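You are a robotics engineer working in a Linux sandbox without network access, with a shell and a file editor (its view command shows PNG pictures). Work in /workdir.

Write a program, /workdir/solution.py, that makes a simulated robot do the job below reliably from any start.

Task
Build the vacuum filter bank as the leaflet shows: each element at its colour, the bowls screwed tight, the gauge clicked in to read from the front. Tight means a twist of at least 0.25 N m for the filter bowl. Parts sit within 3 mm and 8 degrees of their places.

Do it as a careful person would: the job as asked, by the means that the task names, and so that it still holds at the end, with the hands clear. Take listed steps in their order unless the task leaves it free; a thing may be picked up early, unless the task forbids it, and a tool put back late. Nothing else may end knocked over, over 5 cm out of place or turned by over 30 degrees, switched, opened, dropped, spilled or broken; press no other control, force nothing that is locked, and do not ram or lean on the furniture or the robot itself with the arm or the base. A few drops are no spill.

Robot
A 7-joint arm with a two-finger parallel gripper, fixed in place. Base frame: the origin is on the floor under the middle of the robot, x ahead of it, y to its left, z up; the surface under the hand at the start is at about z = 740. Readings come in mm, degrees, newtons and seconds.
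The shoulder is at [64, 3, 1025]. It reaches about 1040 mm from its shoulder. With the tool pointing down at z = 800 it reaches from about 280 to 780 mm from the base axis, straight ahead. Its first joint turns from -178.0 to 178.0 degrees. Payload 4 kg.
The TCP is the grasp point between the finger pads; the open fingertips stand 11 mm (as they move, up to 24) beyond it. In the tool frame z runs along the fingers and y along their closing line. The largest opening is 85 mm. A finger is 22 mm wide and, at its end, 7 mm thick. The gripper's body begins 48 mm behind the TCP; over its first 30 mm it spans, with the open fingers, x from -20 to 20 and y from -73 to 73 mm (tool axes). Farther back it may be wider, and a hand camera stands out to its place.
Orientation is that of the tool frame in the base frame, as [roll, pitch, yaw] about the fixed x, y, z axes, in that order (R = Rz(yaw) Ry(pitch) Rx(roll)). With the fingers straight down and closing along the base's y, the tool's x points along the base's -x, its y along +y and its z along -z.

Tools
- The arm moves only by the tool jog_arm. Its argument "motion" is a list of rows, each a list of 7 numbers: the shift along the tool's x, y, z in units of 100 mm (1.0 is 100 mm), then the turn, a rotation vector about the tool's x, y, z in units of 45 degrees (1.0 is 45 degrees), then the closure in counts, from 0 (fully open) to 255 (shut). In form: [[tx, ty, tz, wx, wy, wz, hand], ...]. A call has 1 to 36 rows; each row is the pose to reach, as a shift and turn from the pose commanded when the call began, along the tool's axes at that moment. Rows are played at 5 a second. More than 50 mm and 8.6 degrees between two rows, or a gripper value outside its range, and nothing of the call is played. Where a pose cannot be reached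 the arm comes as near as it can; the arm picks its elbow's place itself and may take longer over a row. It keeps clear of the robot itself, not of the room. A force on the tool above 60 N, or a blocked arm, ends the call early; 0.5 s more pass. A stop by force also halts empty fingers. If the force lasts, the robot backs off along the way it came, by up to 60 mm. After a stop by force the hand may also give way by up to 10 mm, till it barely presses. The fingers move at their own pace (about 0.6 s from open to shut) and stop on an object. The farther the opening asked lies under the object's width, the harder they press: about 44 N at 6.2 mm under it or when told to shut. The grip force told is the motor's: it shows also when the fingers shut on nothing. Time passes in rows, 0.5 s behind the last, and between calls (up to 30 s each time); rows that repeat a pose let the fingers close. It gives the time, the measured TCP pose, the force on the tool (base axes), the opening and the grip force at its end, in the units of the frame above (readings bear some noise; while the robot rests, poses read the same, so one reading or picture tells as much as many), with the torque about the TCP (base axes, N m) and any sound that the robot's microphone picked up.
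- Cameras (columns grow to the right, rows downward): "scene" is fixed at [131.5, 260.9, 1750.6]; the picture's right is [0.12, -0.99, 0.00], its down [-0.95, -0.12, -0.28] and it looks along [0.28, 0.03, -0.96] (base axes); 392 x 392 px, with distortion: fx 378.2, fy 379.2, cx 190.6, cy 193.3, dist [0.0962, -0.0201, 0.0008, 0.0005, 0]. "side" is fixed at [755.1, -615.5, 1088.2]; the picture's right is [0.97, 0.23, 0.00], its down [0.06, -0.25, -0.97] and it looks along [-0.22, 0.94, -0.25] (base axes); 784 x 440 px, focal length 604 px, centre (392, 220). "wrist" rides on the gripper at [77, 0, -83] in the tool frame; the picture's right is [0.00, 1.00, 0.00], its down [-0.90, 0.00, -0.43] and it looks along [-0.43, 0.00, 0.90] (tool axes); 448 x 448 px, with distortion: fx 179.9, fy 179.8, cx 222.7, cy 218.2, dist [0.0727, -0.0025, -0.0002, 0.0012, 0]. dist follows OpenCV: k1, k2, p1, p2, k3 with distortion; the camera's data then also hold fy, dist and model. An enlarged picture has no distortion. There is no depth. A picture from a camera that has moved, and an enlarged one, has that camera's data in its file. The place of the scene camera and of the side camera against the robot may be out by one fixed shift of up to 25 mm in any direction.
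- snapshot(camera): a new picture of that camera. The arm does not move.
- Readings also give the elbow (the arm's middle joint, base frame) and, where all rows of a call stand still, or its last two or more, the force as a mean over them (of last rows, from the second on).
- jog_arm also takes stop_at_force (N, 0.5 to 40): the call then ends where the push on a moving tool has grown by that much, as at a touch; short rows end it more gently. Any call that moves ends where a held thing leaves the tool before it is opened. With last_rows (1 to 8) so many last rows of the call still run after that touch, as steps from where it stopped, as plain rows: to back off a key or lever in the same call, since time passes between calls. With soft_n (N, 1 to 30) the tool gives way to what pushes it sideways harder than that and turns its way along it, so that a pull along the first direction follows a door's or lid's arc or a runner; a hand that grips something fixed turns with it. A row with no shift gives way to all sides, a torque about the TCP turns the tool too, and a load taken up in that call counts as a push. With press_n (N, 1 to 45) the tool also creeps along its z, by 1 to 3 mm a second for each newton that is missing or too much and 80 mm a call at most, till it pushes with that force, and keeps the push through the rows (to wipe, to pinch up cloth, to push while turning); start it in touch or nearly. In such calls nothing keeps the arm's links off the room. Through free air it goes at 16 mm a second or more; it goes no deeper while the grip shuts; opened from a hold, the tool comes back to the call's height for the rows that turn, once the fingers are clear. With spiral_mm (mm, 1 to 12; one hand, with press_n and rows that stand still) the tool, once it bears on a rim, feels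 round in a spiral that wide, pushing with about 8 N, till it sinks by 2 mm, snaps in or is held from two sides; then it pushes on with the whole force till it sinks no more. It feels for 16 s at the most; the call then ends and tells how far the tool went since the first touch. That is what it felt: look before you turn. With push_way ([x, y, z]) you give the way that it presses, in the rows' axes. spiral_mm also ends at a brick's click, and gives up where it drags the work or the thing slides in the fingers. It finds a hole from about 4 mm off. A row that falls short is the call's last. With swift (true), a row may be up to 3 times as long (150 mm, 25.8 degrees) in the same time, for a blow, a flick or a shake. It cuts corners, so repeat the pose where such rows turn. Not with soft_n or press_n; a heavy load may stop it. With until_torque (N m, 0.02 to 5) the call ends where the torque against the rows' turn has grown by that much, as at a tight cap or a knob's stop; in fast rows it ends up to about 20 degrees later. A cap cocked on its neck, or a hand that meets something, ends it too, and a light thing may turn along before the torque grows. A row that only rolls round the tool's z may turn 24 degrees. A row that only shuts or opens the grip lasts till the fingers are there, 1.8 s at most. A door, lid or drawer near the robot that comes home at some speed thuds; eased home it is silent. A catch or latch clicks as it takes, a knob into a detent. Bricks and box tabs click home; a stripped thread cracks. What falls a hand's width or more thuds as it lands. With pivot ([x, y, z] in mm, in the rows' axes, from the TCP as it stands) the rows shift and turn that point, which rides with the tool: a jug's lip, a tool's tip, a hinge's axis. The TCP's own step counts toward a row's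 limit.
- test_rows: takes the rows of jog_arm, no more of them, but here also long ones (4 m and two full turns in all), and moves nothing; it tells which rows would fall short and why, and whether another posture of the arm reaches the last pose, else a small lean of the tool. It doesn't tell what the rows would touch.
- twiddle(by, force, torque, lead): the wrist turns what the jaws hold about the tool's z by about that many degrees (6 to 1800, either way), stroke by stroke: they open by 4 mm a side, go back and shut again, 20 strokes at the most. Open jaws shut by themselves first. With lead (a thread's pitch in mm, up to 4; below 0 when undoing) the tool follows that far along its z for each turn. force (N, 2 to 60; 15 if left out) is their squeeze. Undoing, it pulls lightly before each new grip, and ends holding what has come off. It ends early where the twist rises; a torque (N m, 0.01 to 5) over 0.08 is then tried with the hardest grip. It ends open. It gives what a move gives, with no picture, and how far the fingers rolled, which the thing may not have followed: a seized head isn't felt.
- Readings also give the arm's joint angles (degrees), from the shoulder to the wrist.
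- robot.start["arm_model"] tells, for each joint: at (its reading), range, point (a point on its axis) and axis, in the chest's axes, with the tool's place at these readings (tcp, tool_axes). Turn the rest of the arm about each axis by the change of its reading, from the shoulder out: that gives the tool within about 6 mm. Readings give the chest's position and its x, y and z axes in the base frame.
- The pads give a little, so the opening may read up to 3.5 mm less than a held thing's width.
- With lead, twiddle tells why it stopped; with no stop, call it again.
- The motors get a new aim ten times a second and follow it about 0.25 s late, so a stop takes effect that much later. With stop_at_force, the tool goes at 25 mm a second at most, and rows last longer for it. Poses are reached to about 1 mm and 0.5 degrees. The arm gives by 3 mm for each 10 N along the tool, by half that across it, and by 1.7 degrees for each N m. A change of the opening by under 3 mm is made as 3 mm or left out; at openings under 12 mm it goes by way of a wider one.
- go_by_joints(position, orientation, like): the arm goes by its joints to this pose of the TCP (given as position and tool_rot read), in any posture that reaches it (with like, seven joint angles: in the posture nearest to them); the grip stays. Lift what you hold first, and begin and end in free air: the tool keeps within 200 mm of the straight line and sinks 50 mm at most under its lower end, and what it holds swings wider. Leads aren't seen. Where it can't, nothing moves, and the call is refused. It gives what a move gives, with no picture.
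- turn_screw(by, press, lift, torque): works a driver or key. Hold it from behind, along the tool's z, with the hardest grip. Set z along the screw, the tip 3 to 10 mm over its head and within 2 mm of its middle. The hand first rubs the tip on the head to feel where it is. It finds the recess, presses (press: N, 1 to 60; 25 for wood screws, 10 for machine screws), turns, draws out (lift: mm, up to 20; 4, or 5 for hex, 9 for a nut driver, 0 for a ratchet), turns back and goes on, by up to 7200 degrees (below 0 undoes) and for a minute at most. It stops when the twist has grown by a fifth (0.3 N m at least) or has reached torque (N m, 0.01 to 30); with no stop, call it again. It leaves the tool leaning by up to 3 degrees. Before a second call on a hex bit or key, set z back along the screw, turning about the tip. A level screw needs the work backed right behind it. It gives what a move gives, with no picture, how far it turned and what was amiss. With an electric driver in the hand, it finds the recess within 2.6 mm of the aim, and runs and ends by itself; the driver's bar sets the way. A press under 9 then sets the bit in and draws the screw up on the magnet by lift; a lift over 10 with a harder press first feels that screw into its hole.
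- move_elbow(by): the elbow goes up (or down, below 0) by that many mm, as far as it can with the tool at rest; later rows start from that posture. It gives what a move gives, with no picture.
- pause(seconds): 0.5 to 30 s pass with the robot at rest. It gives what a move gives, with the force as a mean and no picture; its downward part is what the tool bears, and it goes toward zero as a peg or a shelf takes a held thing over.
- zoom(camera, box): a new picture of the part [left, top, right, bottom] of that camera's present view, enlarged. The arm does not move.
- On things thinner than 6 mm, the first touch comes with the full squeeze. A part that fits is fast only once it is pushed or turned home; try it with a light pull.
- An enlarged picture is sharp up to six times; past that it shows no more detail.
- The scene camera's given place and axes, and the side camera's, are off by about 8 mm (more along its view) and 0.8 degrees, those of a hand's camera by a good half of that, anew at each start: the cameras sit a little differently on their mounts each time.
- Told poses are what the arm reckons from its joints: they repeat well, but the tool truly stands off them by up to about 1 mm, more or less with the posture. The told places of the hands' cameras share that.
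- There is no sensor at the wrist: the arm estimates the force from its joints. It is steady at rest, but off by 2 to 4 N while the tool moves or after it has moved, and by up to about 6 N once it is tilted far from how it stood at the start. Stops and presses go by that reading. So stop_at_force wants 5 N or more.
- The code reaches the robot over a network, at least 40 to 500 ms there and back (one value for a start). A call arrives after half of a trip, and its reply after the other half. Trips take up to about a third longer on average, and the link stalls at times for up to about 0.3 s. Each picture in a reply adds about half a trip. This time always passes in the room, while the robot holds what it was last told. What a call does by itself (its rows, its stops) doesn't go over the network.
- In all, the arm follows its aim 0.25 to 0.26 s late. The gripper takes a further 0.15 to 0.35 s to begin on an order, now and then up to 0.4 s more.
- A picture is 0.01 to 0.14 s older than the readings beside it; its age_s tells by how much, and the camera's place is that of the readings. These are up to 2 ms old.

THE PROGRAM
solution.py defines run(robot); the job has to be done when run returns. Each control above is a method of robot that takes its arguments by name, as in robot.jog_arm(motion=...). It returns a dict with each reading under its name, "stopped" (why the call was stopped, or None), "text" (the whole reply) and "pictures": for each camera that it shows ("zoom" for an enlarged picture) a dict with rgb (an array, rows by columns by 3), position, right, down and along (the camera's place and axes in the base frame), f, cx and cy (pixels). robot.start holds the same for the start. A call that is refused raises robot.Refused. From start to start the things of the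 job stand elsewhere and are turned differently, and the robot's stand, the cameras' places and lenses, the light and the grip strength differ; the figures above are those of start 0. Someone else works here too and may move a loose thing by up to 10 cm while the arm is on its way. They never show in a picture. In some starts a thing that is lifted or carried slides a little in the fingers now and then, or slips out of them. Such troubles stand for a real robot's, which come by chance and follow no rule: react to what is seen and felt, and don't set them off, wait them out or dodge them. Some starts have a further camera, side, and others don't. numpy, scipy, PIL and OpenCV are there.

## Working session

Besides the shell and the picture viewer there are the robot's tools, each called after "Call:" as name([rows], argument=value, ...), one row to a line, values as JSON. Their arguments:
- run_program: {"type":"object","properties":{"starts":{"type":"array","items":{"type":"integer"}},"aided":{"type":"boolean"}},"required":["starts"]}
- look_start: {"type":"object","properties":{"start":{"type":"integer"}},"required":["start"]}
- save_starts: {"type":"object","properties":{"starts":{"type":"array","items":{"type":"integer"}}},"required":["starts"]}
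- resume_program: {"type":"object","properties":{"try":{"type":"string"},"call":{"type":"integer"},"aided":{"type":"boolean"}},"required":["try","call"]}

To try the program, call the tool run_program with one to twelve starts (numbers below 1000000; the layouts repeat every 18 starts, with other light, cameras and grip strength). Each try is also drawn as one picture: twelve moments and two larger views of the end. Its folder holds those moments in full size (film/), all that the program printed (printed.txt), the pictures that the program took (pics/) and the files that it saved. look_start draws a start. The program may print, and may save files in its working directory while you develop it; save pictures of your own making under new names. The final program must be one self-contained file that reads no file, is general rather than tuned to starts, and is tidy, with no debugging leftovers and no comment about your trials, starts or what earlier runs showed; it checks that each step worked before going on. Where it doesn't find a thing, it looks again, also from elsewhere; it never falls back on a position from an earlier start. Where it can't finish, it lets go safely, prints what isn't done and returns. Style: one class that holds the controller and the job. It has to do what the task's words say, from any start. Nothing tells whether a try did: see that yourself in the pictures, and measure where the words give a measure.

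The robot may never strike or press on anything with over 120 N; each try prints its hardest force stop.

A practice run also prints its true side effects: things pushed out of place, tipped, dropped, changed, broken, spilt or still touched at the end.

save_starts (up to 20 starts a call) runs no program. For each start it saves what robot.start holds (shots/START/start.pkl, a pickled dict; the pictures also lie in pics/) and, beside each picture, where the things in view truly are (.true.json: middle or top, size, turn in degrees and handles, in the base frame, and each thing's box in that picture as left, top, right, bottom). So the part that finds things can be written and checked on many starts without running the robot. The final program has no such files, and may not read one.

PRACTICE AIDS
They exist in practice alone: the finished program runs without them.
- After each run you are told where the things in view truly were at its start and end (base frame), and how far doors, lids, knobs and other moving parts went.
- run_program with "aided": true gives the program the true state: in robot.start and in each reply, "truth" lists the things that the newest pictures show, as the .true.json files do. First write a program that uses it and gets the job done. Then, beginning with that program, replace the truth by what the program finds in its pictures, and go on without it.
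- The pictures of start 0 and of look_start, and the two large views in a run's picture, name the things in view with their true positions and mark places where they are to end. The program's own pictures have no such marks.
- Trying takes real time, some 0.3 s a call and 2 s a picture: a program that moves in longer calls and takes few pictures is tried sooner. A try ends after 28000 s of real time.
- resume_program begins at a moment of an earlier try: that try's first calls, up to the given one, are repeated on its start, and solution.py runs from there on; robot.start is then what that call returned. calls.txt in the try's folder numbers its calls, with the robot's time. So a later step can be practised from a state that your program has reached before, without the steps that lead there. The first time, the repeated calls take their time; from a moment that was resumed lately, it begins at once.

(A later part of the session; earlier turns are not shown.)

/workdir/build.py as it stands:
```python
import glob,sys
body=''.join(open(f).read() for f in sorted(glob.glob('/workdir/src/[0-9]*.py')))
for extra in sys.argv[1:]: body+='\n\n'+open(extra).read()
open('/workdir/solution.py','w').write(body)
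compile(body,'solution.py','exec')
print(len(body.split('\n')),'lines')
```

```bash
cd /workdir && cat src/50_find.py
```

```text
# ---------------------------------------------------------------- finding things in pictures

def colour_at(view, points):
    return sample(view.rgb, project(view, points))


def label_colours(view, T):
    """The colour of each station's label, for a manifold at T."""
    eye, colours = apply(inverse(T), view.camera[:3, 3]), []
    for points in map(label_points, STATIONS):
        hidden = hidden_by(MANIFOLD, points, eye)
        colours.append(np.median(colour_at(view, apply(T, points if hidden.all() else points[~hidden])), axis=0))
    return np.array(colours)


def level_places(view, step, mask=None, z=TABLE_Z):
    """Places on the table, step pixels apart, that the view shows (where a mask is set)."""
    pixels = np.stack(np.meshgrid(np.arange(0, view.size[0], step), np.arange(0, view.size[1], step)), -1)
    pixels = pixels.reshape(-1, 2)
    if mask is not None:
        pixels = pixels[sample(mask.astype(np.float32), pixels) > 0.5]
    places = on_level(view, pixels, z)
    places[:, 2] = TABLE_Z
    distance = np.hypot(places[:, 0], places[:, 1])
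    return places[(distance > 240) & (distance < 1020) & (places[:, 0] > -0.35 * distance)]


def find_level(shape, view, places, yaws, lean=np.eye(4), loose=0.01):
    """Poses of a large thing that stands level on the table, the best borne out first: (support, pose)."""
    scale = float(pixels_per_mm(view, places.mean(0))) if len(places) else 1.0
    attitudes, blockers, results = [turn(z=yaw) @ lean for yaw in yaws], [view.hand], []
    for _, T in search(shape, attitudes, places, view, direction_map(view, max(1.5, 3 * scale)), 8, 25.0):
        T = fit(shape, T, [view], (15, 15, loose, 0.01, 0.01, 5), (8, 6, 4, 3, 2), lambda _: blockers)
        results.append((edge_support(shape, T, view, blockers, tolerance=1.5), T))
    return sorted(results, key=lambda result: -result[0])


def find_manifold(view, least):
    """The manifold's pose in a wide view, with at least that support and a label at each station, or None."""
    step = max(3, int(6 * pixels_per_mm(view, on_level(view, view.size / 2, TABLE_Z))))
    for support, T in find_level(MANIFOLD, view, level_places(view, step), range(0, 360, 5), loose=15.0):
        labels = label_colours(view, T) + 3.0
        bare = colour_at(view, apply(T, [((a + b) / 2, -44, 8) for a, b in zip(STATIONS, STATIONS[1:])])).mean(0) + 3.0
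        contrasts = np.linalg.norm(np.log(labels / bare), axis=1)
        if support > least and contrasts.min() > 0.2 and np.ptp(tint(labels), axis=0).min() > 0.3:
            return T
    return None


def calibrate(views, poses, T, blockers):
    """Fit the hand camera's true seat and the manifold's pose T to views of it from several sides.

    poses: the manifold's pose as each view alone shows it.  Gives the seat, in the told camera's frame, and T.
    """
    spread, state = (8, 8, 12, 1, 1, 1, 20, 20, 2, 0.05, 0.05, 5), np.zeros(12)

    def unpack(v):
        return shift(*v[:3]) @ turn(*v[3:6]), shift(*v[6:9]) @ T @ turn(*v[9:])

    for reach in (1.5, 1.2, 1.0, 0.7):
        matches = [match_edges(MANIFOLD, at, view, blockers(view), reach) for view, at in zip(views, poses)]
        local = [apply(inverse(at), match.points) for match, at in zip(matches, poses)]

        def residuals(step):
            seat, placed = unpack(state + step)
            return np.concatenate([misfit(match, apply(placed, points), match.view.told @ seat)
                                   for match, points in zip(matches, local)])

        for width in (4.0, 1.0, 0.4):
            state = state + robust_step(residuals, np.concatenate([m.weights for m in matches]), spread, state, width)
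        seat, placed = unpack(state)
        poses = [placed] * len(views)
        for view in views:
            view.camera = view.told @ seat
    return seat, placed


def ground(points, fixtures):
    """The height of what lies under each point: the table or a fixed thing on it."""
    z = np.full(len(points), TABLE_Z)
    for shape, T in fixtures:
        local = apply(inverse(T), points)[:, :2]
        for low, high in shape.boxes:
            over = np.all((local > low[:2]) & (local < high[:2]), axis=1)
            z[over] = np.maximum(z[over], TABLE_Z + high[2])
    return z


def tint(colour):
    """A colour's red and blue against its green, whatever its brightness."""
    red, green, blue = np.moveaxis(np.asarray(colour) + 0.02, -1, 0)
    return np.stack([np.log(red / green), np.log(blue / green)], -1)


def part_colour(kind, T, view, blockers=()):
    """The colour that a part at T shows, or None where its coloured surface is out of sight."""
    points = apply(T, kind.paint[~hidden_by(kind.shape, kind.paint, apply(inverse(T), view.camera[:3, 3]))])
    points = points[unhidden(view, points, blockers)] if len(points) else points
    return np.median(colour_at(view, points), axis=0) if len(points) > 5 else None


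def white_of(labels):
    return labels[labels.min(1).argmax()]


def station_for(colour, labels):
    """The number of the station whose label has this colour, or a paler one of its hue; None if there is none."""
    white = white_of(labels)
    wanted, shown = tint(labels / white), tint(colour / white)
    wanted *= np.clip(wanted @ shown / ((wanted ** 2).sum(1) + 1e-6), 1.0, 3.0)[:, None]
    gaps = np.linalg.norm(shown - wanted, axis=1) / (0.25 + 0.4 * np.linalg.norm(wanted, axis=1))
    k = int(gaps.argmin())
    return k if gaps[k] < 1 and colour.max() > 0.3 * labels[k].max() else None


def right_colour(kind, colour, labels):
    """Whether a part of that kind can have the colour, in the light that the labels show."""
    if colour is None:
        return kind in (RING, TUBE, GAUGE)
    if kind is ELEMENT:
        return station_for(colour, labels) is not None
    shade = colour / white_of(labels)
    plain = kind is RING or np.linalg.norm(tint(shade)) < 0.45
    return plain and (shade.mean() < 0.9 if kind is BOWL else shade.mean() > 0.3 if kind is GAUGE else True)


def perforation(T, view, blockers):
    """How plainly the rows of holes of a core tube at T show, from 0 to 1; None where its side does not."""
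    eye = apply(inverse(T), view.camera[:3, 3])
    angles = math.atan2(eye[1], eye[0]) + np.radians(np.arange(-50, 51, 5.0))[:, None]
    heights = np.arange(6.0, TUBE.height - 6.0, HOLE_PITCH / 8)
    points = apply(T, np.stack(np.broadcast_arrays(8.0 * np.cos(angles), 8.0 * np.sin(angles), heights), -1))
    pixels, seen = project(view, points), unhidden(view, points.reshape(-1, 3), blockers).reshape(points.shape[:2])
    seen = seen[:, :-8] & seen[:, 4:-4] & seen[:, 8:]
    if seen.mean() < 0.25 or np.linalg.norm(pixels[:, 8:] - pixels[:, :-8], axis=2).mean() < 4.5:
        return None
    tone = np.log(sample(view.rgb, pixels).mean(2) + 10.0)
    half, full = (np.mean((tone[:, :-8] - other)[seen] ** 2) for other in (tone[:, 4:-4], tone[:, 8:]))
    return float(max(half - full, 0.0) / (half + full + 0.004))


def part_support(kind, T, view, blockers, tolerance=0.5):
    """How well a view bears out a part at T: by its edges and, for a core tube, by its holes."""
    support = edge_support(kind.shape, T, view, blockers, tolerance)
    holes = perforation(T, view, blockers) if kind is TUBE and support > 0.15 else None
    return support if holes is None else support * min(0.3 + 1.5 * holes, 1.25)


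def find_parts(kind, view, fixtures, labels, blockers=(), near=None, within=None):
    """Poses in which a view may show a part of that kind, the best borne out first: (support, pose)."""
    scale = float(pixels_per_mm(view, on_level(view, view.size / 2, TABLE_Z)))
    field, blockers, found = direction_map(view, max(1.0, 1.2 * scale)), [view.hand, *blockers], []
    busy = cv2.blur(np.abs(field[1:-1, 1:-1]), (1 + int(1.3 * kind.width * scale),) * 2) > 0.06
    for tilt in kind.rests:
        rest, level = set_on_origin(kind, turn(y=tilt)) @ turn(y=tilt), tilt % 180 == 0
        step = max(2, round((1.8 if level and kind is TUBE else 2.8) * scale))
        places = level_places(view, step, busy, TABLE_Z + 4 + apply(rest, kind.middle)[2])
        if near is not None:
            places = places[np.linalg.norm(places[:, :2] - near[:2], axis=1) < within]
        places[:, 2] = ground(places, fixtures)
        symmetry = 2 if kind.either_way and tilt == 90 else 1
        count = 1 + int(35 * math.sin(math.radians(tilt))) // symmetry
        attitudes = [turn(z=yaw) @ rest for yaw in np.linspace(0, 360 / symmetry, count, endpoint=False)]
        for _, T in search(kind.shape, attitudes, places, view, field, 5, 0.6 * kind.width):
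            rise, lean = (2.0 * scale, 0.01) if level else (0.5, 0.5) if kind is TUBE else (2.0 * scale, 4.0)
            T = fit(kind.shape, T, [view], (4, 4, rise, lean, lean, 6), (3, 2, 1.5, 1), lambda _: blockers, kind.middle)
            if right_colour(kind, part_colour(kind, T, view, blockers), labels):
                found.append((part_support(kind, T, view, blockers, 0.6) * (1 - tilt / 900), T))
    return sorted(found, key=lambda result: -result[0])


def red_of(view, labels):
    """Where a view shows the red that only the rings have."""
    return view.open * (tint((view.rgb + 5.0) / white_of(labels))[..., 0] > 0.5)


def red_share(T, view, labels):
    """How much of the wall of a ring at T is red in a view; this holds up where it is seen edge on."""
    return float(sample(red_of(view, labels), project(view, apply(T, RING.paint))).mean())


def red_patches(view, labels):
    """The places where a wide view shows about as much red as a ring has: (support, point)."""
    stats = cv2.connectedComponentsWithStats(red_of(view, labels).astype(np.uint8))[2][1:]
    points = on_level(view, stats[:, :2] + stats[:, 2:4] / 2, TABLE_Z + 20.0)
    areas = stats[:, 4] / pixels_per_mm(view, points) ** 2
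    return [(min(area, 800.0) / 400.0, point) for area, point in zip(areas, points) if 100.0 < area < 2600.0]


def find_ring(views, labels, near):
    """The pose near a point in which a ring's wall runs best through the red of the views, and the share of red."""
    reds = [(view, red_of(view, labels), float(pixels_per_mm(view, near))) for view in views]
    wall = RING.paint[::2] - RING.middle
    centre, across, heights = np.array([*near[:2], TABLE_Z + 36.0]), np.arange(-6, 7), np.arange(-8, 9)
    attitudes = [turn(z=yaw) @ turn(y=tilt) for tilt in range(0, 91, 15)
                 for yaw in np.linspace(0, 360, 1 + int(23 * math.sin(math.radians(tilt))), endpoint=False)]
    for step in (4.5, 2.0, 0.8):
        centres = centre + step * np.array(list(itertools.product(across, across, heights)))
        blurred = [(view, cv2.GaussianBlur(red, (0, 0), (1.2 + 0.25 * step) * scale)) for view, red, scale in reds]
        scores = np.array([np.mean([sample(red, project(view, centres[:, None] + apply(attitude, wall))).mean(1)
                                    for view, red in blurred], axis=0) for attitude in attitudes])
        k, at = np.unravel_index(scores.argmax(), scores.shape)
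        centre, attitude, across, heights = centres[at], attitudes[k], np.arange(-2, 3), np.arange(-3, 4)
        attitudes = [attitude @ turn(step * x, step * y) for x in range(-3, 4) for y in range(-3, 4)]
    return shift(*centre) @ attitude @ shift(*-RING.middle), float(scores.max())


def at_true_height(kind, T, views, blockers):
    """A pose seen in the first view, slid along its line of sight to where the views bear it out best."""
    sight = views[0].camera[:3, 3] - middle_of(kind, T)
    poses = [shift(*(rise * sight / sight[2])) @ T for rise in range(-12, 50, 2)]
    return max(poses, key=lambda P: sum(part_support(kind, P, view, blockers(view), 1.0) for view in views))


def shifted_to_fit(kind, T, view, blockers, offsets=((0.0, 0.0),)):
    """A part's pose slid over the table, from each of some offsets, to fit one view: the best support and its pose."""
    spread = (2, 2, 0.02, 0.02, 0.02, 0.02 if abs(T[2, 2]) > 0.99 else 2)
    poses = [fit(kind.shape, shift(*offset) @ T, [view], spread, (2, 1.5, 1, 0.7, 0.6), blockers, kind.middle)
             for offset in offsets]
    return max(((part_support(kind, P, view, blockers(view)), P) for P in poses), key=lambda result: result[0])


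def at_rest(kind, T):
    """A pose turned about the part's middle to stand upright or to lie level; None if it is far from both."""
    axis, middle = T[:3, 2], middle_of(kind, T)
    goal = UP if axis[2] > 0.7 else unit(axis * (1, 1, 0))
    if angle_between(axis, goal) > 15.0 or not (goal is UP or kind in (TUBE, ELEMENT)):
        return None
    return shift(*middle) @ tilting(axis, goal) @ shift(*-middle) @ T


def settle(kind, T, views, blockers):
    """A part's pose fitted to close views, and its support; one that fits as well at rest is taken to be so."""
    def support(P):
        return float(np.mean([part_support(kind, P, view, blockers(view)) for view in views]))

    def lowest(P):
        return apply(P, kind.skin)[:, 2].min() - TABLE_Z

    def refit(P, rise):
        spread = (2, 2, rise, 0.001, 0.001, 0.001 if P[2, 2] > 0.7 else 4.0)
        return fit(kind.shape, P, views, spread, (2, 1.5, 1, 0.7, 0.6), blockers, kind.middle)

    free = fit(kind.shape, T, views, (5, 5, 8, 12, 12, 12), (3, 2, 1.5, 1, 0.7, 0.6), blockers, kind.middle)
    if kind.either_way and free[2, 2] < 0:
        free = free @ kind.other_way
    choices = [(0.0, free)]
    for P in [refit(P, 3.0) for P in (at_rest(kind, free), at_rest(kind, T)) if P is not None]:
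        true = angle_between(P[:3, 2], free[:3, 2]) < 2.5
        gap = min((level - lowest(P) for level in (0.0, BOARD_TOP, STAND_TOP)), key=abs)
        bonus, resting = 0.02 + 0.05 * true, 0.3 if true and abs(gap) < 2.3 and kind is not GAUGE else 0.06
        choices += [(bonus + resting, refit(shift(z=gap) @ P, 0.001))] + [(bonus, P)] * int(abs(gap) > 1.8)
    T = max(choices, key=lambda choice: choice[0] + support(choice[1]) - (lowest(choice[1]) < -1.5))[1]
    return T, float(np.mean([shifted_to_fit(kind, T, view, blockers)[0] for view in views]))


def read_dial(T, view):
    """The gauge's pose with its -y toward the dial's foot, going by the red needle; None if that does not show."""
    angles = np.radians(np.arange(0, 360, 1.0))[:, None]
    radii = np.linspace(5, 12, 15)
    points = apply(T, np.stack([radii * np.cos(angles), radii * np.sin(angles), 0 * angles * radii + GAUGE.height], -1))
    aslant = angle_between(T[:3, 2], view.camera[:3, 3] - T[:3, 3]) > 65
    if aslant or not unhidden(view, points[:, -1], [view.hand]).all():
        return None
    redness = tint(colour_at(view, points) + 10.0)[..., 0].mean(1)
    redness -= np.median(redness)
    if redness.max() < 0.15:
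        return None
    weights = np.maximum(redness - 0.5 * redness.max(), 0.0)
    return T @ turn(z=math.degrees(np.angle(weights @ np.exp(1j * angles[:, 0]))) - NEEDLE_AT_REST)
```

```bash
cd /workdir && python3 build.py && wc -l solution.py && python3 lint.py; python3 -c "import ast;ast.parse(open('/workdir/solution.py').read())"; grep -n "open(\|import \|devlog\|truth" solution.py | head -40
```

```text
2181 lines
2180 solution.py
undefined x top
undefined c top
undefined line top
undefined start top
undefined end top
undefined y top
undefined r top
undefined z top
undefined radius top
undefined count top
undefined point top
unused local change residuals
unused local x blanked
unused local y blanked
unused local r blanked
unused local reach calibrate
unused local seat residuals
unused local placed residuals
unused local wall find_ring
unused local blurred find_ring
unused local sight at_true_height
unused local spread shifted_to_fit
unused local h finger_sides
unused local tip finger_sides
unused local by_wall ring_grips
unused local styles ring_grips
unused local across end_grips
unused local origin play
unused local camera look
unused local frame look
unused local around look
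unused local option look
unused local blockers admit
unused local solid admit
unused local overlap admit
unused local home seating
unused local base staging
unused local spread measure
unused local height regrip
unused local bearing regrip
unused def run
unused def __init__
unused name run
unknown attrs []
classes ['FilterBankBuilder']
6:import collections
7:import contextlib
8:import functools
9:import itertools
10:import math
11:from types import SimpleNamespace as Record
13:import cv2
14:import numpy as np
15:from scipy.spatial.transform import Rotation
```

```bash
cd /workdir && cp solution.py /tmp/sol_final_061.py && md5sum solution.py
```

```text
8f3cacdabb84c69ba32cde0d1162a19f  solution.py
```

Call:
run_program(starts=[115,116,117,118,119,120,121,122,123,124,125,126])

```text
start 115: the program ran to its end; ended at 1391 s after 483 calls; force stops 0; side effects: none; picture: runs/061_start115/film.png
truly, at the start (base frame, mm): filter manifold middle [501.0, 298.0, 770.0], turned -48.0 degrees; seal ring middle [161.0, 521.0, 760.0], turned 135.0 degrees; core tube middle [158.0, 623.0, 747.0], turned -127.0 degrees; white filter element middle [384.0, 504.0, 769.0], turned 135.0 degrees; seal ring middle [221.0, 461.0, 760.0], turned 135.0 degrees; core tube middle [257.0, 544.0, 773.0], turned -113.0 degrees; yellow filter element middle [295.0, 617.0, 769.0], turned -83.0 degrees; seal ring middle [281.0, 401.0, 760.0], turned 135.0 degrees; core tube middle [179.0, 393.0, 765.0], turned 65.0 degrees; green filter element middle [324.0, 564.0, 769.0], turned 135.0 degrees; filter bowl middle [679.0, 173.0, 782.0], turned 138.0 degrees; filter bowl middle [742.0, 115.0, 782.0], turned 138.0 degrees; filter bowl middle [805.0, 58.0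, 782.0], turned 138.0 degrees; vacuum gauge middle [708.0, 65.0, 768.0], turned -42.0 degrees; parts board middle [705.0, 75.0, 751.0], turned -42.0 degrees
truly, at the end (base frame, mm): filter manifold middle [500.0, 297.0, 770.0], turned -47.0 degrees; seal ring middle [431.0, 371.0, 772.0], turned 86.0 degrees; core tube middle [536.0, 259.0, 810.0], turned 133.0 degrees; white filter element middle [432.0, 371.0, 806.0], turned 11.0 degrees; seal ring middle [484.0, 314.0, 772.0], turned 57.0 degrees; core tube middle [431.0, 371.0, 810.0], turned 91.0 degrees; yellow filter element middle [484.0, 314.0, 806.0], turned 124.0 degrees; seal ring middle [536.0, 258.0, 772.0], turned -109.0 degrees; core tube middle [484.0, 315.0, 810.0], turned 159.0 degrees; green filter element middle [536.0, 258.0, 806.0], turned -126.0 degrees; filter bowl middle [484.0, 315.0, 809.0], turned 21.0 degrees; filter bowl middle [432.0, 371.0, 809.0], turned 54.0 degrees; filter bowl middle [536.0, 258.0, 809.0], turned -41.0 degrees; vacuum gauge middle [579.0, 212.0, 791.0], turned -46.0 degrees; parts board middle [705.0, 75.0, 751.0], turned -42.0 degrees
trouble: the core tube has left the hand
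the filter bank is built

start 116: the program ran to its end; ended at 1392 s after 478 calls; force stops 0; side effects: none; picture: runs/061_start116/film.png
truly, at the start (base frame, mm): filter manifold middle [479.0, 17.0, 770.0], turned -90.0 degrees; seal ring middle [382.0, 405.0, 760.0], turned 90.0 degrees; core tube middle [450.0, 489.0, 765.0], turned 178.0 degrees; white filter element middle [528.0, 235.0, 769.0], turned 90.0 degrees; seal ring middle [382.0, 320.0, 760.0], turned 90.0 degrees; core tube middle [478.0, 301.0, 773.0], turned -178.0 degrees; yellow filter element middle [533.0, 432.0, 769.0], turned 5.0 degrees; seal ring middle [382.0, 235.0, 760.0], turned 90.0 degrees; core tube middle [630.0, 185.0, 765.0], turned 113.0 degrees; green filter element middle [528.0, 320.0, 769.0], turned 90.0 degrees; filter bowl middle [472.0, -198.0, 773.0], turned 123.0 degrees; filter bowl middle [493.0, -302.0, 782.0], turned 97.0 degrees; filter bowl middle [503.0, -387.0, 782.0], turned 97.0 degrees; vacuum gauge middle [389.0, -314.0, 768.0], turned -83.0 degrees; parts board middle [448.0, 320.0, 750.0], turned -90.0 degrees
truly, at the end (base frame, mm): filter manifold middle [479.0, 17.0, 770.0], turned -90.0 degrees; seal ring middle [477.0, 118.0, 772.0], turned 0.0 degrees; core tube middle [478.0, 40.0, 810.0], turned -3.0 degrees; white filter element middle [478.0, 117.0, 806.0], turned -73.0 degrees; seal ring middle [478.0, 40.0, 772.0], turned -135.0 degrees; core tube middle [478.0, 118.0, 810.0], turned 33.0 degrees; yellow filter element middle [479.0, 41.0, 806.0], turned -173.0 degrees; seal ring middle [480.0, -36.0, 772.0], turned -168.0 degrees; core tube middle [479.0, -36.0, 810.0], turned -126.0 degrees;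 green filter element middle [479.0, -35.0, 806.0], turned 169.0 degrees; filter bowl middle [479.0, -36.0, 809.0], turned -162.0 degrees; filter bowl middle [478.0, 118.0, 809.0], turned 12.0 degrees; filter bowl middle [478.0, 41.0, 809.0], turned 11.0 degrees; vacuum gauge middle [479.0, -99.0, 791.0], turned -90.0 degrees; parts board middle [439.0, -309.0, 751.0], turned -83.0 degrees; leaflet middle [780.0, -48.0, 873.0], turned -93.0 degrees
trouble: the jaws did not shut on the filter element
trouble: the filter bowl is not where it was
the filter bank is built

start 117: the program ran to its end; ended at 1420 s after 491 calls; force stops 0; side effects: none; picture: runs/061_start117/film.png
truly, at the start (base frame, mm): filter manifold middle [411.0, -196.0, 770.0], turned 90.0 degrees; seal ring middle [338.0, 204.0, 760.0], turned 88.0 degrees; core tube middle [235.0, 137.0, 765.0], turned -72.0 degrees; white filter element middle [485.0, 55.0, 769.0], turned 129.0 degrees; seal ring middle [335.0, 119.0, 760.0], turned 88.0 degrees; core tube middle [414.0, 159.0, 773.0], turned -111.0 degrees; yellow filter element middle [483.0, 239.0, 769.0], turned -75.0 degrees; seal ring middle [332.0, 34.0, 760.0], turned 88.0 degrees; core tube middle [555.0, -72.0, 765.0], turned 12.0 degrees; green filter element middle [481.0, 114.0, 769.0], turned 88.0 degrees; filter bowl middle [453.0, -415.0, 782.0], turned 90.0 degrees; filter bowl middle [453.0, -500.0, 782.0], turned 90.0 degrees; filter bowl middle [435.0, -586.0, 773.0], turned -29.0 degrees; vacuum gauge middle [348.0, -500.0, 768.0], turned -90.0 degrees; parts board middle [401.0, 117.0, 750.0], turned -92.0 degrees
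truly, at the end (base frame, mm): filter manifold middle [409.0, -197.0, 770.0], turned 91.0 degrees; seal ring middle [410.0, -298.0, 772.0], turned 148.0 degrees; core tube middle [409.0, -144.0, 810.0], turned 138.0 degrees; white filter element middle [411.0, -297.0, 806.0], turned -165.0 degrees; seal ring middle [409.0, -221.0, 772.0], turned -133.0 degrees; core tube middle [411.0, -298.0, 810.0], turned -50.0 degrees; yellow filter element middle [409.0, -221.0, 806.0], turned 88.0 degrees; seal ring middle [408.0, -144.0, 772.0], turned -31.0 degrees; core tube middle [410.0, -221.0, 810.0], turned -136.0 degrees; green filter element middle [409.0, -145.0, 806.0], turned -59.0 degrees; filter bowl middle [410.0, -221.0, 809.0], turned -39.0 degrees; filter bowl middle [410.0, -298.0, 809.0], turned -140.0 degrees; filter bowl middle [409.0, -144.0, 809.0], turned 128.0 degrees; vacuum gauge middle [408.0, -81.0, 791.0], turned 90.0 degrees; parts board middle [401.0, 116.0, 750.0], turned -92.0 degrees; leaflet middle [723.0, -181.0, 873.0], turned -80.0 degrees
the filter bank is built

start 118: the program ran to its end; ended at 2027 s after 621 calls; force stops 0; side effects: none; picture: runs/061_start118/film.png
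truly, at the start (base frame, mm): filter manifold middle [447.0, -92.0, 770.0], turned -95.0 degrees; seal ring middle [382.0, 305.0, 760.0], turned 90.0 degrees; core tube middle [330.0, 304.0, 773.0], turned 171.0 degrees; white filter element middle [512.0, 167.0, 769.0], turned 44.0 degrees; seal ring middle [382.0, 220.0, 760.0], turned 90.0 degrees; core tube middle [456.0, 220.0, 773.0], turned 90.0 degrees; yellow filter element middle [531.0, 340.0, 769.0], turned 50.0 degrees; seal ring middle [382.0, 135.0, 760.0], turned 90.0 degrees; core tube middle [630.0, 66.0, 765.0], turned 76.0 degrees; green filter element middle [528.0, 220.0, 769.0], turned 90.0 degrees; filter bowl middle [503.0, -315.0, 782.0], turned 90.0 degrees; filter bowl middle [503.0, -400.0, 782.0], turned 90.0 degrees; filter bowl middle [503.0, -485.0, 782.0], turned 90.0 degrees; vacuum gauge middle [398.0, -400.0, 768.0], turned -90.0 degrees; parts board middle [448.0, -400.0, 751.0], turned -90.0 degrees
truly, at the end (base frame, mm): 
trouble: the filter element has left the hand
trouble: no filter element is to be seen
the filter bank is built

start 119: the program ran to its end; ended at 1075 s after 421 calls; force stops 0; side effects: none; picture: runs/061_start119/film.png
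truly, at the start (base frame, mm): filter manifold middle [479.0, -3.0, 770.0], turned -89.0 degrees; seal ring middle [382.0, 405.0, 760.0], turned 90.0 degrees; core tube middle [290.0, 297.0, 765.0], turned -68.0 degrees; white filter element middle [533.0, 265.0, 769.0], turned -103.0 degrees; seal ring middle [382.0, 320.0, 760.0], turned 90.0 degrees; core tube middle [483.0, 351.0, 773.0], turned -33.0 degrees; yellow filter element middle [536.0, 374.0, 769.0], turned -161.0 degrees; seal ring middle [382.0, 235.0, 760.0], turned 90.0 degrees; core tube middle [483.0, 259.0, 773.0], turned -172.0 degrees; green filter element middle [528.0, 320.0, 769.0], turned 90.0 degrees; filter bowl middle [494.0, -214.0, 782.0], turned 91.0 degrees; filter bowl middle [495.0, -299.0, 782.0], turned 91.0 degrees; filter bowl middle [496.0, -384.0, 782.0], turned 91.0 degrees; vacuum gauge middle [390.0, -301.0, 768.0], turned -89.0 degrees; parts board middle [448.0, 320.0, 750.0], turned -90.0 degrees; leaflet middle [770.0, 37.0, 873.0], turned -93.0 degrees
truly, at the end (base frame, mm): filter manifold middle [479.0, -3.0, 770.0], turned -89.0 degrees; seal ring middle [477.0, 97.0, 772.0], turned 33.0 degrees; core tube middle [480.0, -56.0, 810.0], turned 10.0 degrees; white filter element middle [477.0, 97.0, 806.0], turned 106.0 degrees; seal ring middle [478.0, 20.0, 772.0], turned -118.0 degrees; core tube middle [477.0, 97.0, 810.0], turned 180.0 degrees; yellow filter element middle [478.0, 19.0, 806.0], turned 38.0 degrees; seal ring middle [479.0, -56.0, 772.0], turned -133.0 degrees; core tube middle [478.0, 20.0, 810.0], turned 26.0 degrees; green filter element middle [479.0, -55.0, 806.0], turned -167.0 degrees; filter bowl middle [480.0, -56.0, 809.0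], turned -126.0 degrees; filter bowl middle [479.0, 21.0, 809.0], turned -8.0 degrees; filter bowl middle [477.0, 98.0, 809.0], turned -8.0 degrees; vacuum gauge middle [481.0, -119.0, 791.0], turned -89.0 degrees; parts board middle [440.0, -300.0, 751.0], turned -89.0 degrees; leaflet middle [770.0, 37.0, 873.0], turned -93.0 degrees
the filter bank is built

start 120: the program ran to its end; ended at 3219 s after 972 calls; force stops 0; side effects: none; picture: runs/061_start120/film.png
truly, at the start (base frame, mm): filter manifold middle [421.0, 290.0, 770.0], turned -38.0 degrees; seal ring middle [90.0, 521.0, 760.0], turned 135.0 degrees; core tube middle [413.0, 706.0, 765.0], turned 149.0 degrees; white filter element middle [281.0, 516.0, 769.0], turned 69.0 degrees; seal ring middle [150.0, 461.0, 760.0], turned 135.0 degrees; core tube middle [224.0, 486.0, 773.0], turned 131.0 degrees; yellow filter element middle [158.0, 640.0, 769.0], turned 160.0 degrees; seal ring middle [210.0, 401.0, 760.0], turned 135.0 degrees; core tube middle [425.0, 496.0, 765.0], turned -120.0 degrees; green filter element middle [253.0, 564.0, 769.0], turned 135.0 degrees; filter bowl middle [614.0, 168.0, 782.0], turned 135.0 degrees; filter bowl middle [674.0, 108.0, 782.0], turned 135.0 degrees; filter bowl middle [734.0, 48.0, 782.0], turned 135.0 degrees; vacuum gauge middle [600.0, 34.0, 768.0], turned -45.0 degrees; parts board middle [197.0, 508.0, 750.0], turned -45.0 degrees; leaflet middle [632.0, 562.0, 873.0], turned -43.0 degrees
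truly, at the end (base frame, mm): filter manifold middle [421.0, 290.0, 770.0], turned -38.0 degrees; seal ring middle [342.0, 352.0, 772.0], turned 69.0 degrees; core tube middle [413.0, 706.0, 765.0], turned 149.0 degrees; white filter element middle [281.0, 516.0, 769.0], turned 69.0 degrees; seal ring middle [402.0, 304.0, 772.0], turned -83.0 degrees; core tube middle [341.0, 352.0, 810.0], turned -12.0 degrees; yellow filter element middle [158.0, 640.0, 769.0], turned 160.0 degrees; seal ring middle [463.0, 258.0, 772.0], turned -114.0 degrees; core tube middle [402.0, 305.0, 810.0], turned 97.0 degrees; green filter element middle [253.0, 564.0, 769.0], turned 135.0 degrees; filter bowl middle [614.0, 168.0, 782.0], turned 135.0 degrees; filter bowl middle [674.0, 108.0, 782.0], turned 135.0 degrees; filter bowl middle [734.0, 48.0, 782.0], turned 135.0 degrees; vacuum gauge middle [600.0, 34.0, 768.0], turned -45.0 degrees; parts board middle [635.0, 69.0, 751.0], turned -45.0 degrees
trouble: no core tube is to be seen
trouble: no core tube is to be seen
trouble: no core tube is to be seen
trouble: no core tube is to be seen
trouble: no place to look from
trouble: no place to look from
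trouble: no place to look from
trouble: no place to look from
trouble: no place to look from
trouble: no place to look from
trouble: no core tube is to be seen
trouble: no core tube is to be seen
trouble: no core tube is to be seen
trouble: no place to look from
trouble: no place to look from
trouble: no place to look from
trouble: no place to look from
trouble: no place to look from
trouble: no place to look from
trouble: no place to look from
trouble: no place to look from
trouble: no core tube is to be seen
not done: the core tube of station 3
not done: the filter element of station 1
not done: the filter element of station 2
not done: the filter element of station 3
not done: the filter bowl of station 1
not done: the filter bowl of station 2
not done: the filter bowl of station 3
not done: the vacuum gauge

start 121: the program ran to its end; ended at 1258 s after 481 calls; force stops 0; side effects: none; picture: runs/061_start121/film.png
truly, at the start (base frame, mm): filter manifold middle [485.0, 427.0, 770.0], turned -47.0 degrees; seal ring middle [125.0, 627.0, 760.0], turned 135.0 degrees; core tube middle [146.0, 537.0, 773.0], turned -110.0 degrees; white filter element middle [342.0, 622.0, 769.0], turned -122.0 degrees; seal ring middle [185.0, 567.0, 760.0], turned 135.0 degrees; core tube middle [219.0, 609.0, 773.0], turned -111.0 degrees; yellow filter element middle [206.0, 749.0, 769.0], turned 52.0 degrees; seal ring middle [245.0, 507.0, 760.0], turned 135.0 degrees; core tube middle [303.0, 356.0, 765.0], turned -17.0 degrees; green filter element middle [289.0, 670.0, 769.0], turned 135.0 degrees; filter bowl middle [637.0, 261.0, 782.0], turned 137.0 degrees; filter bowl middle [698.0, 203.0, 782.0], turned 137.0 degrees; filter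 bowl middle [760.0, 144.0, 782.0], turned 137.0 degrees; vacuum gauge middle [649.0, 153.0, 765.0], turned -146.0 degrees; parts board middle [232.0, 614.0, 750.0], turned -45.0 degrees
truly, at the end (base frame, mm): filter manifold middle [486.0, 427.0, 770.0], turned -47.0 degrees; seal ring middle [417.0, 501.0, 772.0], turned -91.0 degrees; core tube middle [522.0, 388.0, 810.0], turned -22.0 degrees; white filter element middle [417.0, 500.0, 806.0], turned 100.0 degrees; seal ring middle [469.0, 445.0, 772.0], turned 145.0 degrees; core tube middle [417.0, 501.0, 810.0], turned 113.0 degrees; yellow filter element middle [469.0, 444.0, 806.0], turned -119.0 degrees; seal ring middle [521.0, 388.0, 772.0], turned -106.0 degrees; core tube middle [469.0, 444.0, 810.0], turned -139.0 degrees; green filter element middle [522.0, 388.0, 806.0], turned -117.0 degrees; filter bowl middle [522.0, 388.0, 809.0], turned -83.0 degrees; filter bowl middle [417.0, 500.0, 809.0], turned 39.0 degrees; filter bowl middle [469.0, 444.0, 809.0], turned 75.0 degrees; vacuum gauge middle [565.0, 342.0, 791.0], turned -46.0 degrees; leaflet middle [684.0, 596.0, 873.0], turned -49.0 degrees; parts board middle [232.0, 614.0, 750.0], turned -45.0 degrees
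the filter bank is built

start 122: the program ran to its end; ended at 1476 s after 525 calls; force stops 0; side effects: none; picture: runs/061_start122/film.png
truly, at the start (base frame, mm): filter manifold middle [472.0, 267.0, 770.0], turned -39.0 degrees; seal ring middle [125.0, 486.0, 760.0], turned 135.0 degrees; core tube middle [268.0, 648.0, 747.0], turned -43.0 degrees; white filter element middle [375.0, 442.0, 769.0], turned 82.0 degrees; seal ring middle [185.0, 426.0, 760.0], turned 135.0 degrees; core tube middle [185.0, 501.0, 773.0], turned 4.0 degrees; yellow filter element middle [259.0, 542.0, 769.0], turned 169.0 degrees; seal ring middle [245.0, 366.0, 760.0], turned 135.0 degrees; core tube middle [351.0, 212.0, 765.0], turned -37.0 degrees; green filter element middle [305.0, 499.0, 769.0], turned -135.0 degrees; filter bowl middle [649.0, 133.0, 782.0], turned 135.0 degrees; filter bowl middle [693.0, 69.0, 773.0], turned 14.0 degrees; filter bowl middle [769.0, 13.0, 782.0], turned 135.0 degrees; vacuum gauge middle [635.0, -1.0, 768.0], turned -45.0 degrees; parts board middle [232.0, 472.0, 750.0], turned -45.0 degrees; leaflet middle [722.0, 460.0, 873.0], turned -65.0 degrees
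truly, at the end (base frame, mm): filter manifold middle [470.0, 265.0, 770.0], turned -38.0 degrees; seal ring middle [391.0, 327.0, 772.0], turned 79.0 degrees; core tube middle [512.0, 232.0, 810.0], turned 3.0 degrees; white filter element middle [392.0, 328.0, 806.0], turned -31.0 degrees; seal ring middle [451.0, 280.0, 772.0], turned 64.0 degrees; core tube middle [452.0, 280.0, 810.0], turned -162.0 degrees; yellow filter element middle [452.0, 280.0, 806.0], turned 21.0 degrees; seal ring middle [512.0, 233.0, 772.0], turned -102.0 degrees; core tube middle [391.0, 328.0, 810.0], turned -119.0 degrees; green filter element middle [513.0, 233.0, 806.0], turned -52.0 degrees; filter bowl middle [451.0, 280.0, 809.0], turned 30.0 degrees; filter bowl middle [512.0, 233.0, 809.0], turned 14.0 degrees; filter bowl middle [391.0, 328.0, 809.0], turned 120.0 degrees; vacuum gauge middle [562.0, 194.0, 791.0], turned -39.0 degrees; parts board middle [670.0, 34.0, 751.0], turned -45.0 degrees; parts board middle [231.0, 473.0, 750.0], turned -45.0 degrees
trouble: the filter bowl is not where it was
the filter bank is built

start 123: the program ran to its end; ended at 1281 s after 459 calls; force stops 0; side effects: none; picture: runs/061_start123/film.png
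truly, at the start (base frame, mm): filter manifold middle [390.0, 341.0, 770.0], turned -39.0 degrees; seal ring middle [54.0, 556.0, 760.0], turned 135.0 degrees; core tube middle [175.0, 680.0, 773.0], turned -55.0 degrees; white filter element middle [278.0, 540.0, 769.0], turned 135.0 degrees; seal ring middle [115.0, 496.0, 760.0], turned 135.0 degrees; core tube middle [201.0, 523.0, 773.0], turned -64.0 degrees; yellow filter element middle [29.0, 661.0, 761.0], turned -150.0 degrees; seal ring middle [175.0, 436.0, 760.0], turned 135.0 degrees; core tube middle [319.0, 274.0, 765.0], turned -174.0 degrees; green filter element middle [218.0, 600.0, 769.0], turned 135.0 degrees; filter bowl middle [578.0, 204.0, 782.0], turned 135.0 degrees; filter bowl middle [639.0, 144.0, 782.0], turned 135.0 degrees; filter bowl middle [715.0, 84.0, 773.0], turned 71.0 degrees; vacuum gauge middle [564.0, 69.0, 768.0], turned -45.0 degrees; parts board middle [161.0, 543.0, 750.0], turned -45.0 degrees
truly, at the end (base frame, mm): filter manifold middle [390.0, 341.0, 770.0], turned -39.0 degrees; seal ring middle [311.0, 405.0, 772.0], turned 56.0 degrees; core tube middle [371.0, 356.0, 810.0], turned 147.0 degrees; white filter element middle [312.0, 405.0, 806.0], turned 12.0 degrees; seal ring middle [371.0, 356.0, 772.0], turned -85.0 degrees; core tube middle [311.0, 405.0, 810.0], turned 167.0 degrees; yellow filter element middle [371.0, 357.0, 806.0], turned 35.0 degrees; seal ring middle [431.0, 308.0, 772.0], turned 144.0 degrees; core tube middle [432.0, 308.0, 810.0], turned -79.0 degrees; green filter element middle [431.0, 309.0, 806.0], turned -144.0 degrees; filter bowl middle [311.0, 405.0, 809.0], turned 54.0 degrees; filter bowl middle [371.0, 356.0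, 809.0], turned 41.0 degrees; filter bowl middle [431.0, 308.0, 809.0], turned -90.0 degrees; vacuum gauge middle [480.0, 269.0, 791.0], turned -38.0 degrees; parts board middle [600.0, 105.0, 751.0], turned -45.0 degrees; parts board middle [161.0, 543.0, 750.0], turned -45.0 degrees
trouble: the core tube has left the hand
the filter bank is built

start 124: the program ran to its end; ended at 1195 s after 403 calls; force stops 0; side effects: none; picture: runs/061_start124/film.png
truly, at the start (base frame, mm): filter manifold middle [473.0, -126.0, 770.0], turned -91.0 degrees; seal ring middle [382.0, 255.0, 760.0], turned 90.0 degrees; core tube middle [609.0, 325.0, 765.0], turned -179.0 degrees; white filter element middle [541.0, 96.0, 769.0], turned 99.0 degrees; seal ring middle [382.0, 170.0, 760.0], turned 90.0 degrees; core tube middle [496.0, 125.0, 773.0], turned 159.0 degrees; yellow filter element middle [528.0, 255.0, 769.0], turned 90.0 degrees; seal ring middle [382.0, 85.0, 760.0], turned 90.0 degrees; core tube middle [609.0, 31.0, 765.0], turned -72.0 degrees; green filter element middle [542.0, 151.0, 769.0], turned 157.0 degrees; filter bowl middle [504.0, -363.0, 782.0], turned 89.0 degrees; filter bowl middle [503.0, -448.0, 782.0], turned 89.0 degrees; filter bowl middle [501.0, -533.0, 782.0], turned 89.0 degrees; vacuum gauge middle [398.0, -446.0, 768.0], turned -91.0 degrees; parts board middle [448.0, 170.0, 750.0], turned -90.0 degrees; leaflet middle [784.0, -170.0, 873.0], turned -101.0 degrees
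truly, at the end (base frame, mm): filter manifold middle [471.0, -125.0, 770.0], turned -91.0 degrees; seal ring middle [472.0, -24.0, 772.0], turned 30.0 degrees; core tube middle [471.0, -178.0, 810.0], turned -75.0 degrees; white filter element middle [472.0, -24.0, 806.0], turned -64.0 degrees; seal ring middle [472.0, -101.0, 772.0], turned 14.0 degrees; core tube middle [473.0, -24.0, 810.0], turned 39.0 degrees; yellow filter element middle [471.0, -101.0, 806.0], turned -95.0 degrees; seal ring middle [471.0, -177.0, 772.0], turned -166.0 degrees; core tube middle [471.0, -101.0, 810.0], turned 137.0 degrees; green filter element middle [471.0, -178.0, 806.0], turned -101.0 degrees; filter bowl middle [471.0, -178.0, 809.0], turned -118.0 degrees; filter bowl middle [472.0, -101.0, 809.0], turned -25.0 degrees; filter bowl middle [473.0, -24.0, 809.0], turned 18.0 degrees; vacuum gauge middle [470.0, -241.0, 791.0], turned -90.0 degrees; parts board middle [448.0, -447.0, 751.0], turned -91.0 degrees; leaflet middle [784.0, -170.0, 873.0], turned -101.0 degrees
the filter bank is built

start 125: the program ran to its end; ended at 1235 s after 470 calls; force stops 0; side effects: none; picture: runs/061_start125/film.png
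truly, at the start (base frame, mm): filter manifold middle [447.0, -50.0, 770.0], turned -86.0 degrees; seal ring middle [382.0, 355.0, 760.0], turned 90.0 degrees; core tube middle [277.0, 265.0, 765.0], turned -79.0 degrees; white filter element middle [546.0, 145.0, 769.0], turned 114.0 degrees; seal ring middle [382.0, 270.0, 760.0], turned 90.0 degrees; core tube middle [435.0, 309.0, 773.0], turned 136.0 degrees; yellow filter element middle [488.0, 452.0, 761.0], turned -152.0 degrees; seal ring middle [382.0, 185.0, 760.0], turned 90.0 degrees; core tube middle [300.0, 25.0, 765.0], turned -39.0 degrees; green filter element middle [528.0, 270.0, 769.0], turned 90.0 degrees; filter bowl middle [503.0, -265.0, 782.0], turned 90.0 degrees; filter bowl middle [504.0, -361.0, 773.0], turned -21.0 degrees; filter bowl middle [503.0, -435.0, 782.0], turned 90.0 degrees; vacuum gauge middle [398.0, -350.0, 768.0], turned -90.0 degrees; leaflet middle [757.0, -28.0, 873.0], turned -102.0 degrees; parts board middle [448.0, -350.0, 751.0], turned -90.0 degrees
truly, at the end (base frame, mm): filter manifold middle [447.0, -50.0, 770.0], turned -85.0 degrees; seal ring middle [437.0, 50.0, 772.0], turned -115.0 degrees; core tube middle [437.0, 50.0, 810.0], turned 122.0 degrees; white filter element middle [437.0, 50.0, 806.0], turned 11.0 degrees; seal ring middle [444.0, -27.0, 772.0], turned -129.0 degrees; core tube middle [452.0, -103.0, 810.0], turned 128.0 degrees; yellow filter element middle [444.0, -27.0, 806.0], turned 32.0 degrees; seal ring middle [451.0, -103.0, 772.0], turned -143.0 degrees; core tube middle [444.0, -27.0, 810.0], turned -153.0 degrees; green filter element middle [451.0, -103.0, 806.0], turned 178.0 degrees; filter bowl middle [445.0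, -27.0, 809.0], turned -21.0 degrees; filter bowl middle [452.0, -103.0, 809.0], turned 3.0 degrees; filter bowl middle [437.0, 50.0, 809.0], turned 22.0 degrees; vacuum gauge middle [457.0, -166.0, 791.0], turned -85.0 degrees; parts board middle [448.0, -350.0, 751.0], turned -90.0 degrees; leaflet middle [757.0, -28.0, 873.0], turned -102.0 degrees
trouble: the core tube has left the hand
the filter bank is built

start 126: the program ran to its end; ended at 1215 s after 476 calls; force stops 0; side effects: none; picture: runs/061_start126/film.png
truly, at the start (base frame, mm): filter manifold middle [506.0, 237.0, 770.0], turned -49.0 degrees; seal ring middle [161.0, 450.0, 760.0], turned 135.0 degrees; core tube middle [108.0, 366.0, 765.0], turned -77.0 degrees; white filter element middle [408.0, 395.0, 769.0], turned -43.0 degrees; seal ring middle [221.0, 390.0, 760.0], turned 135.0 degrees; core tube middle [292.0, 401.0, 773.0], turned -47.0 degrees; yellow filter element middle [251.0, 578.0, 769.0], turned 135.0 degrees; seal ring middle [281.0, 330.0, 760.0], turned 135.0 degrees; core tube middle [419.0, 134.0, 765.0], turned -105.0 degrees; green filter element middle [324.0, 494.0, 769.0], turned 135.0 degrees; filter bowl middle [684.0, 98.0, 782.0], turned 135.0 degrees; filter bowl middle [734.0, 31.0, 773.0], turned 38.0 degrees; filter bowl middle [810.0, -43.0, 773.0], turned -131.0 degrees; vacuum gauge middle [670.0, -37.0, 768.0], turned -45.0 degrees; leaflet middle [705.0, 443.0, 873.0], turned -50.0 degrees; parts board middle [267.0, 437.0, 750.0], turned -45.0 degrees
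truly, at the end (base frame, mm): filter manifold middle [505.0, 236.0, 770.0], turned -48.0 degrees; seal ring middle [437.0, 311.0, 772.0], turned 38.0 degrees; core tube middle [540.0, 196.0, 810.0], turned -5.0 degrees; white filter element middle [438.0, 312.0, 806.0], turned -160.0 degrees; seal ring middle [489.0, 254.0, 772.0], turned -81.0 degrees; core tube middle [490.0, 254.0, 810.0], turned 153.0 degrees; yellow filter element middle [490.0, 253.0, 806.0], turned -32.0 degrees; seal ring middle [540.0, 197.0, 772.0], turned -92.0 degrees; core tube middle [438.0, 312.0, 810.0], turned 162.0 degrees; green filter element middle [541.0, 196.0, 806.0], turned -135.0 degrees; filter bowl middle [438.0, 311.0, 809.0], turned 46.0 degrees; filter bowl middle [541.0, 197.0, 809.0], turned 1.0 degrees; filter bowl middle [489.0, 254.0, 809.0], turned 150.0 degrees; vacuum gauge middle [583.0, 150.0, 791.0], turned -48.0 degrees; parts board middle [706.0, -1.0, 751.0], turned -45.0 degrees; leaflet middle [705.0, 443.0, 873.0], turned -50.0 degrees
trouble: the filter bowl is not where it was
the filter bank is built
```

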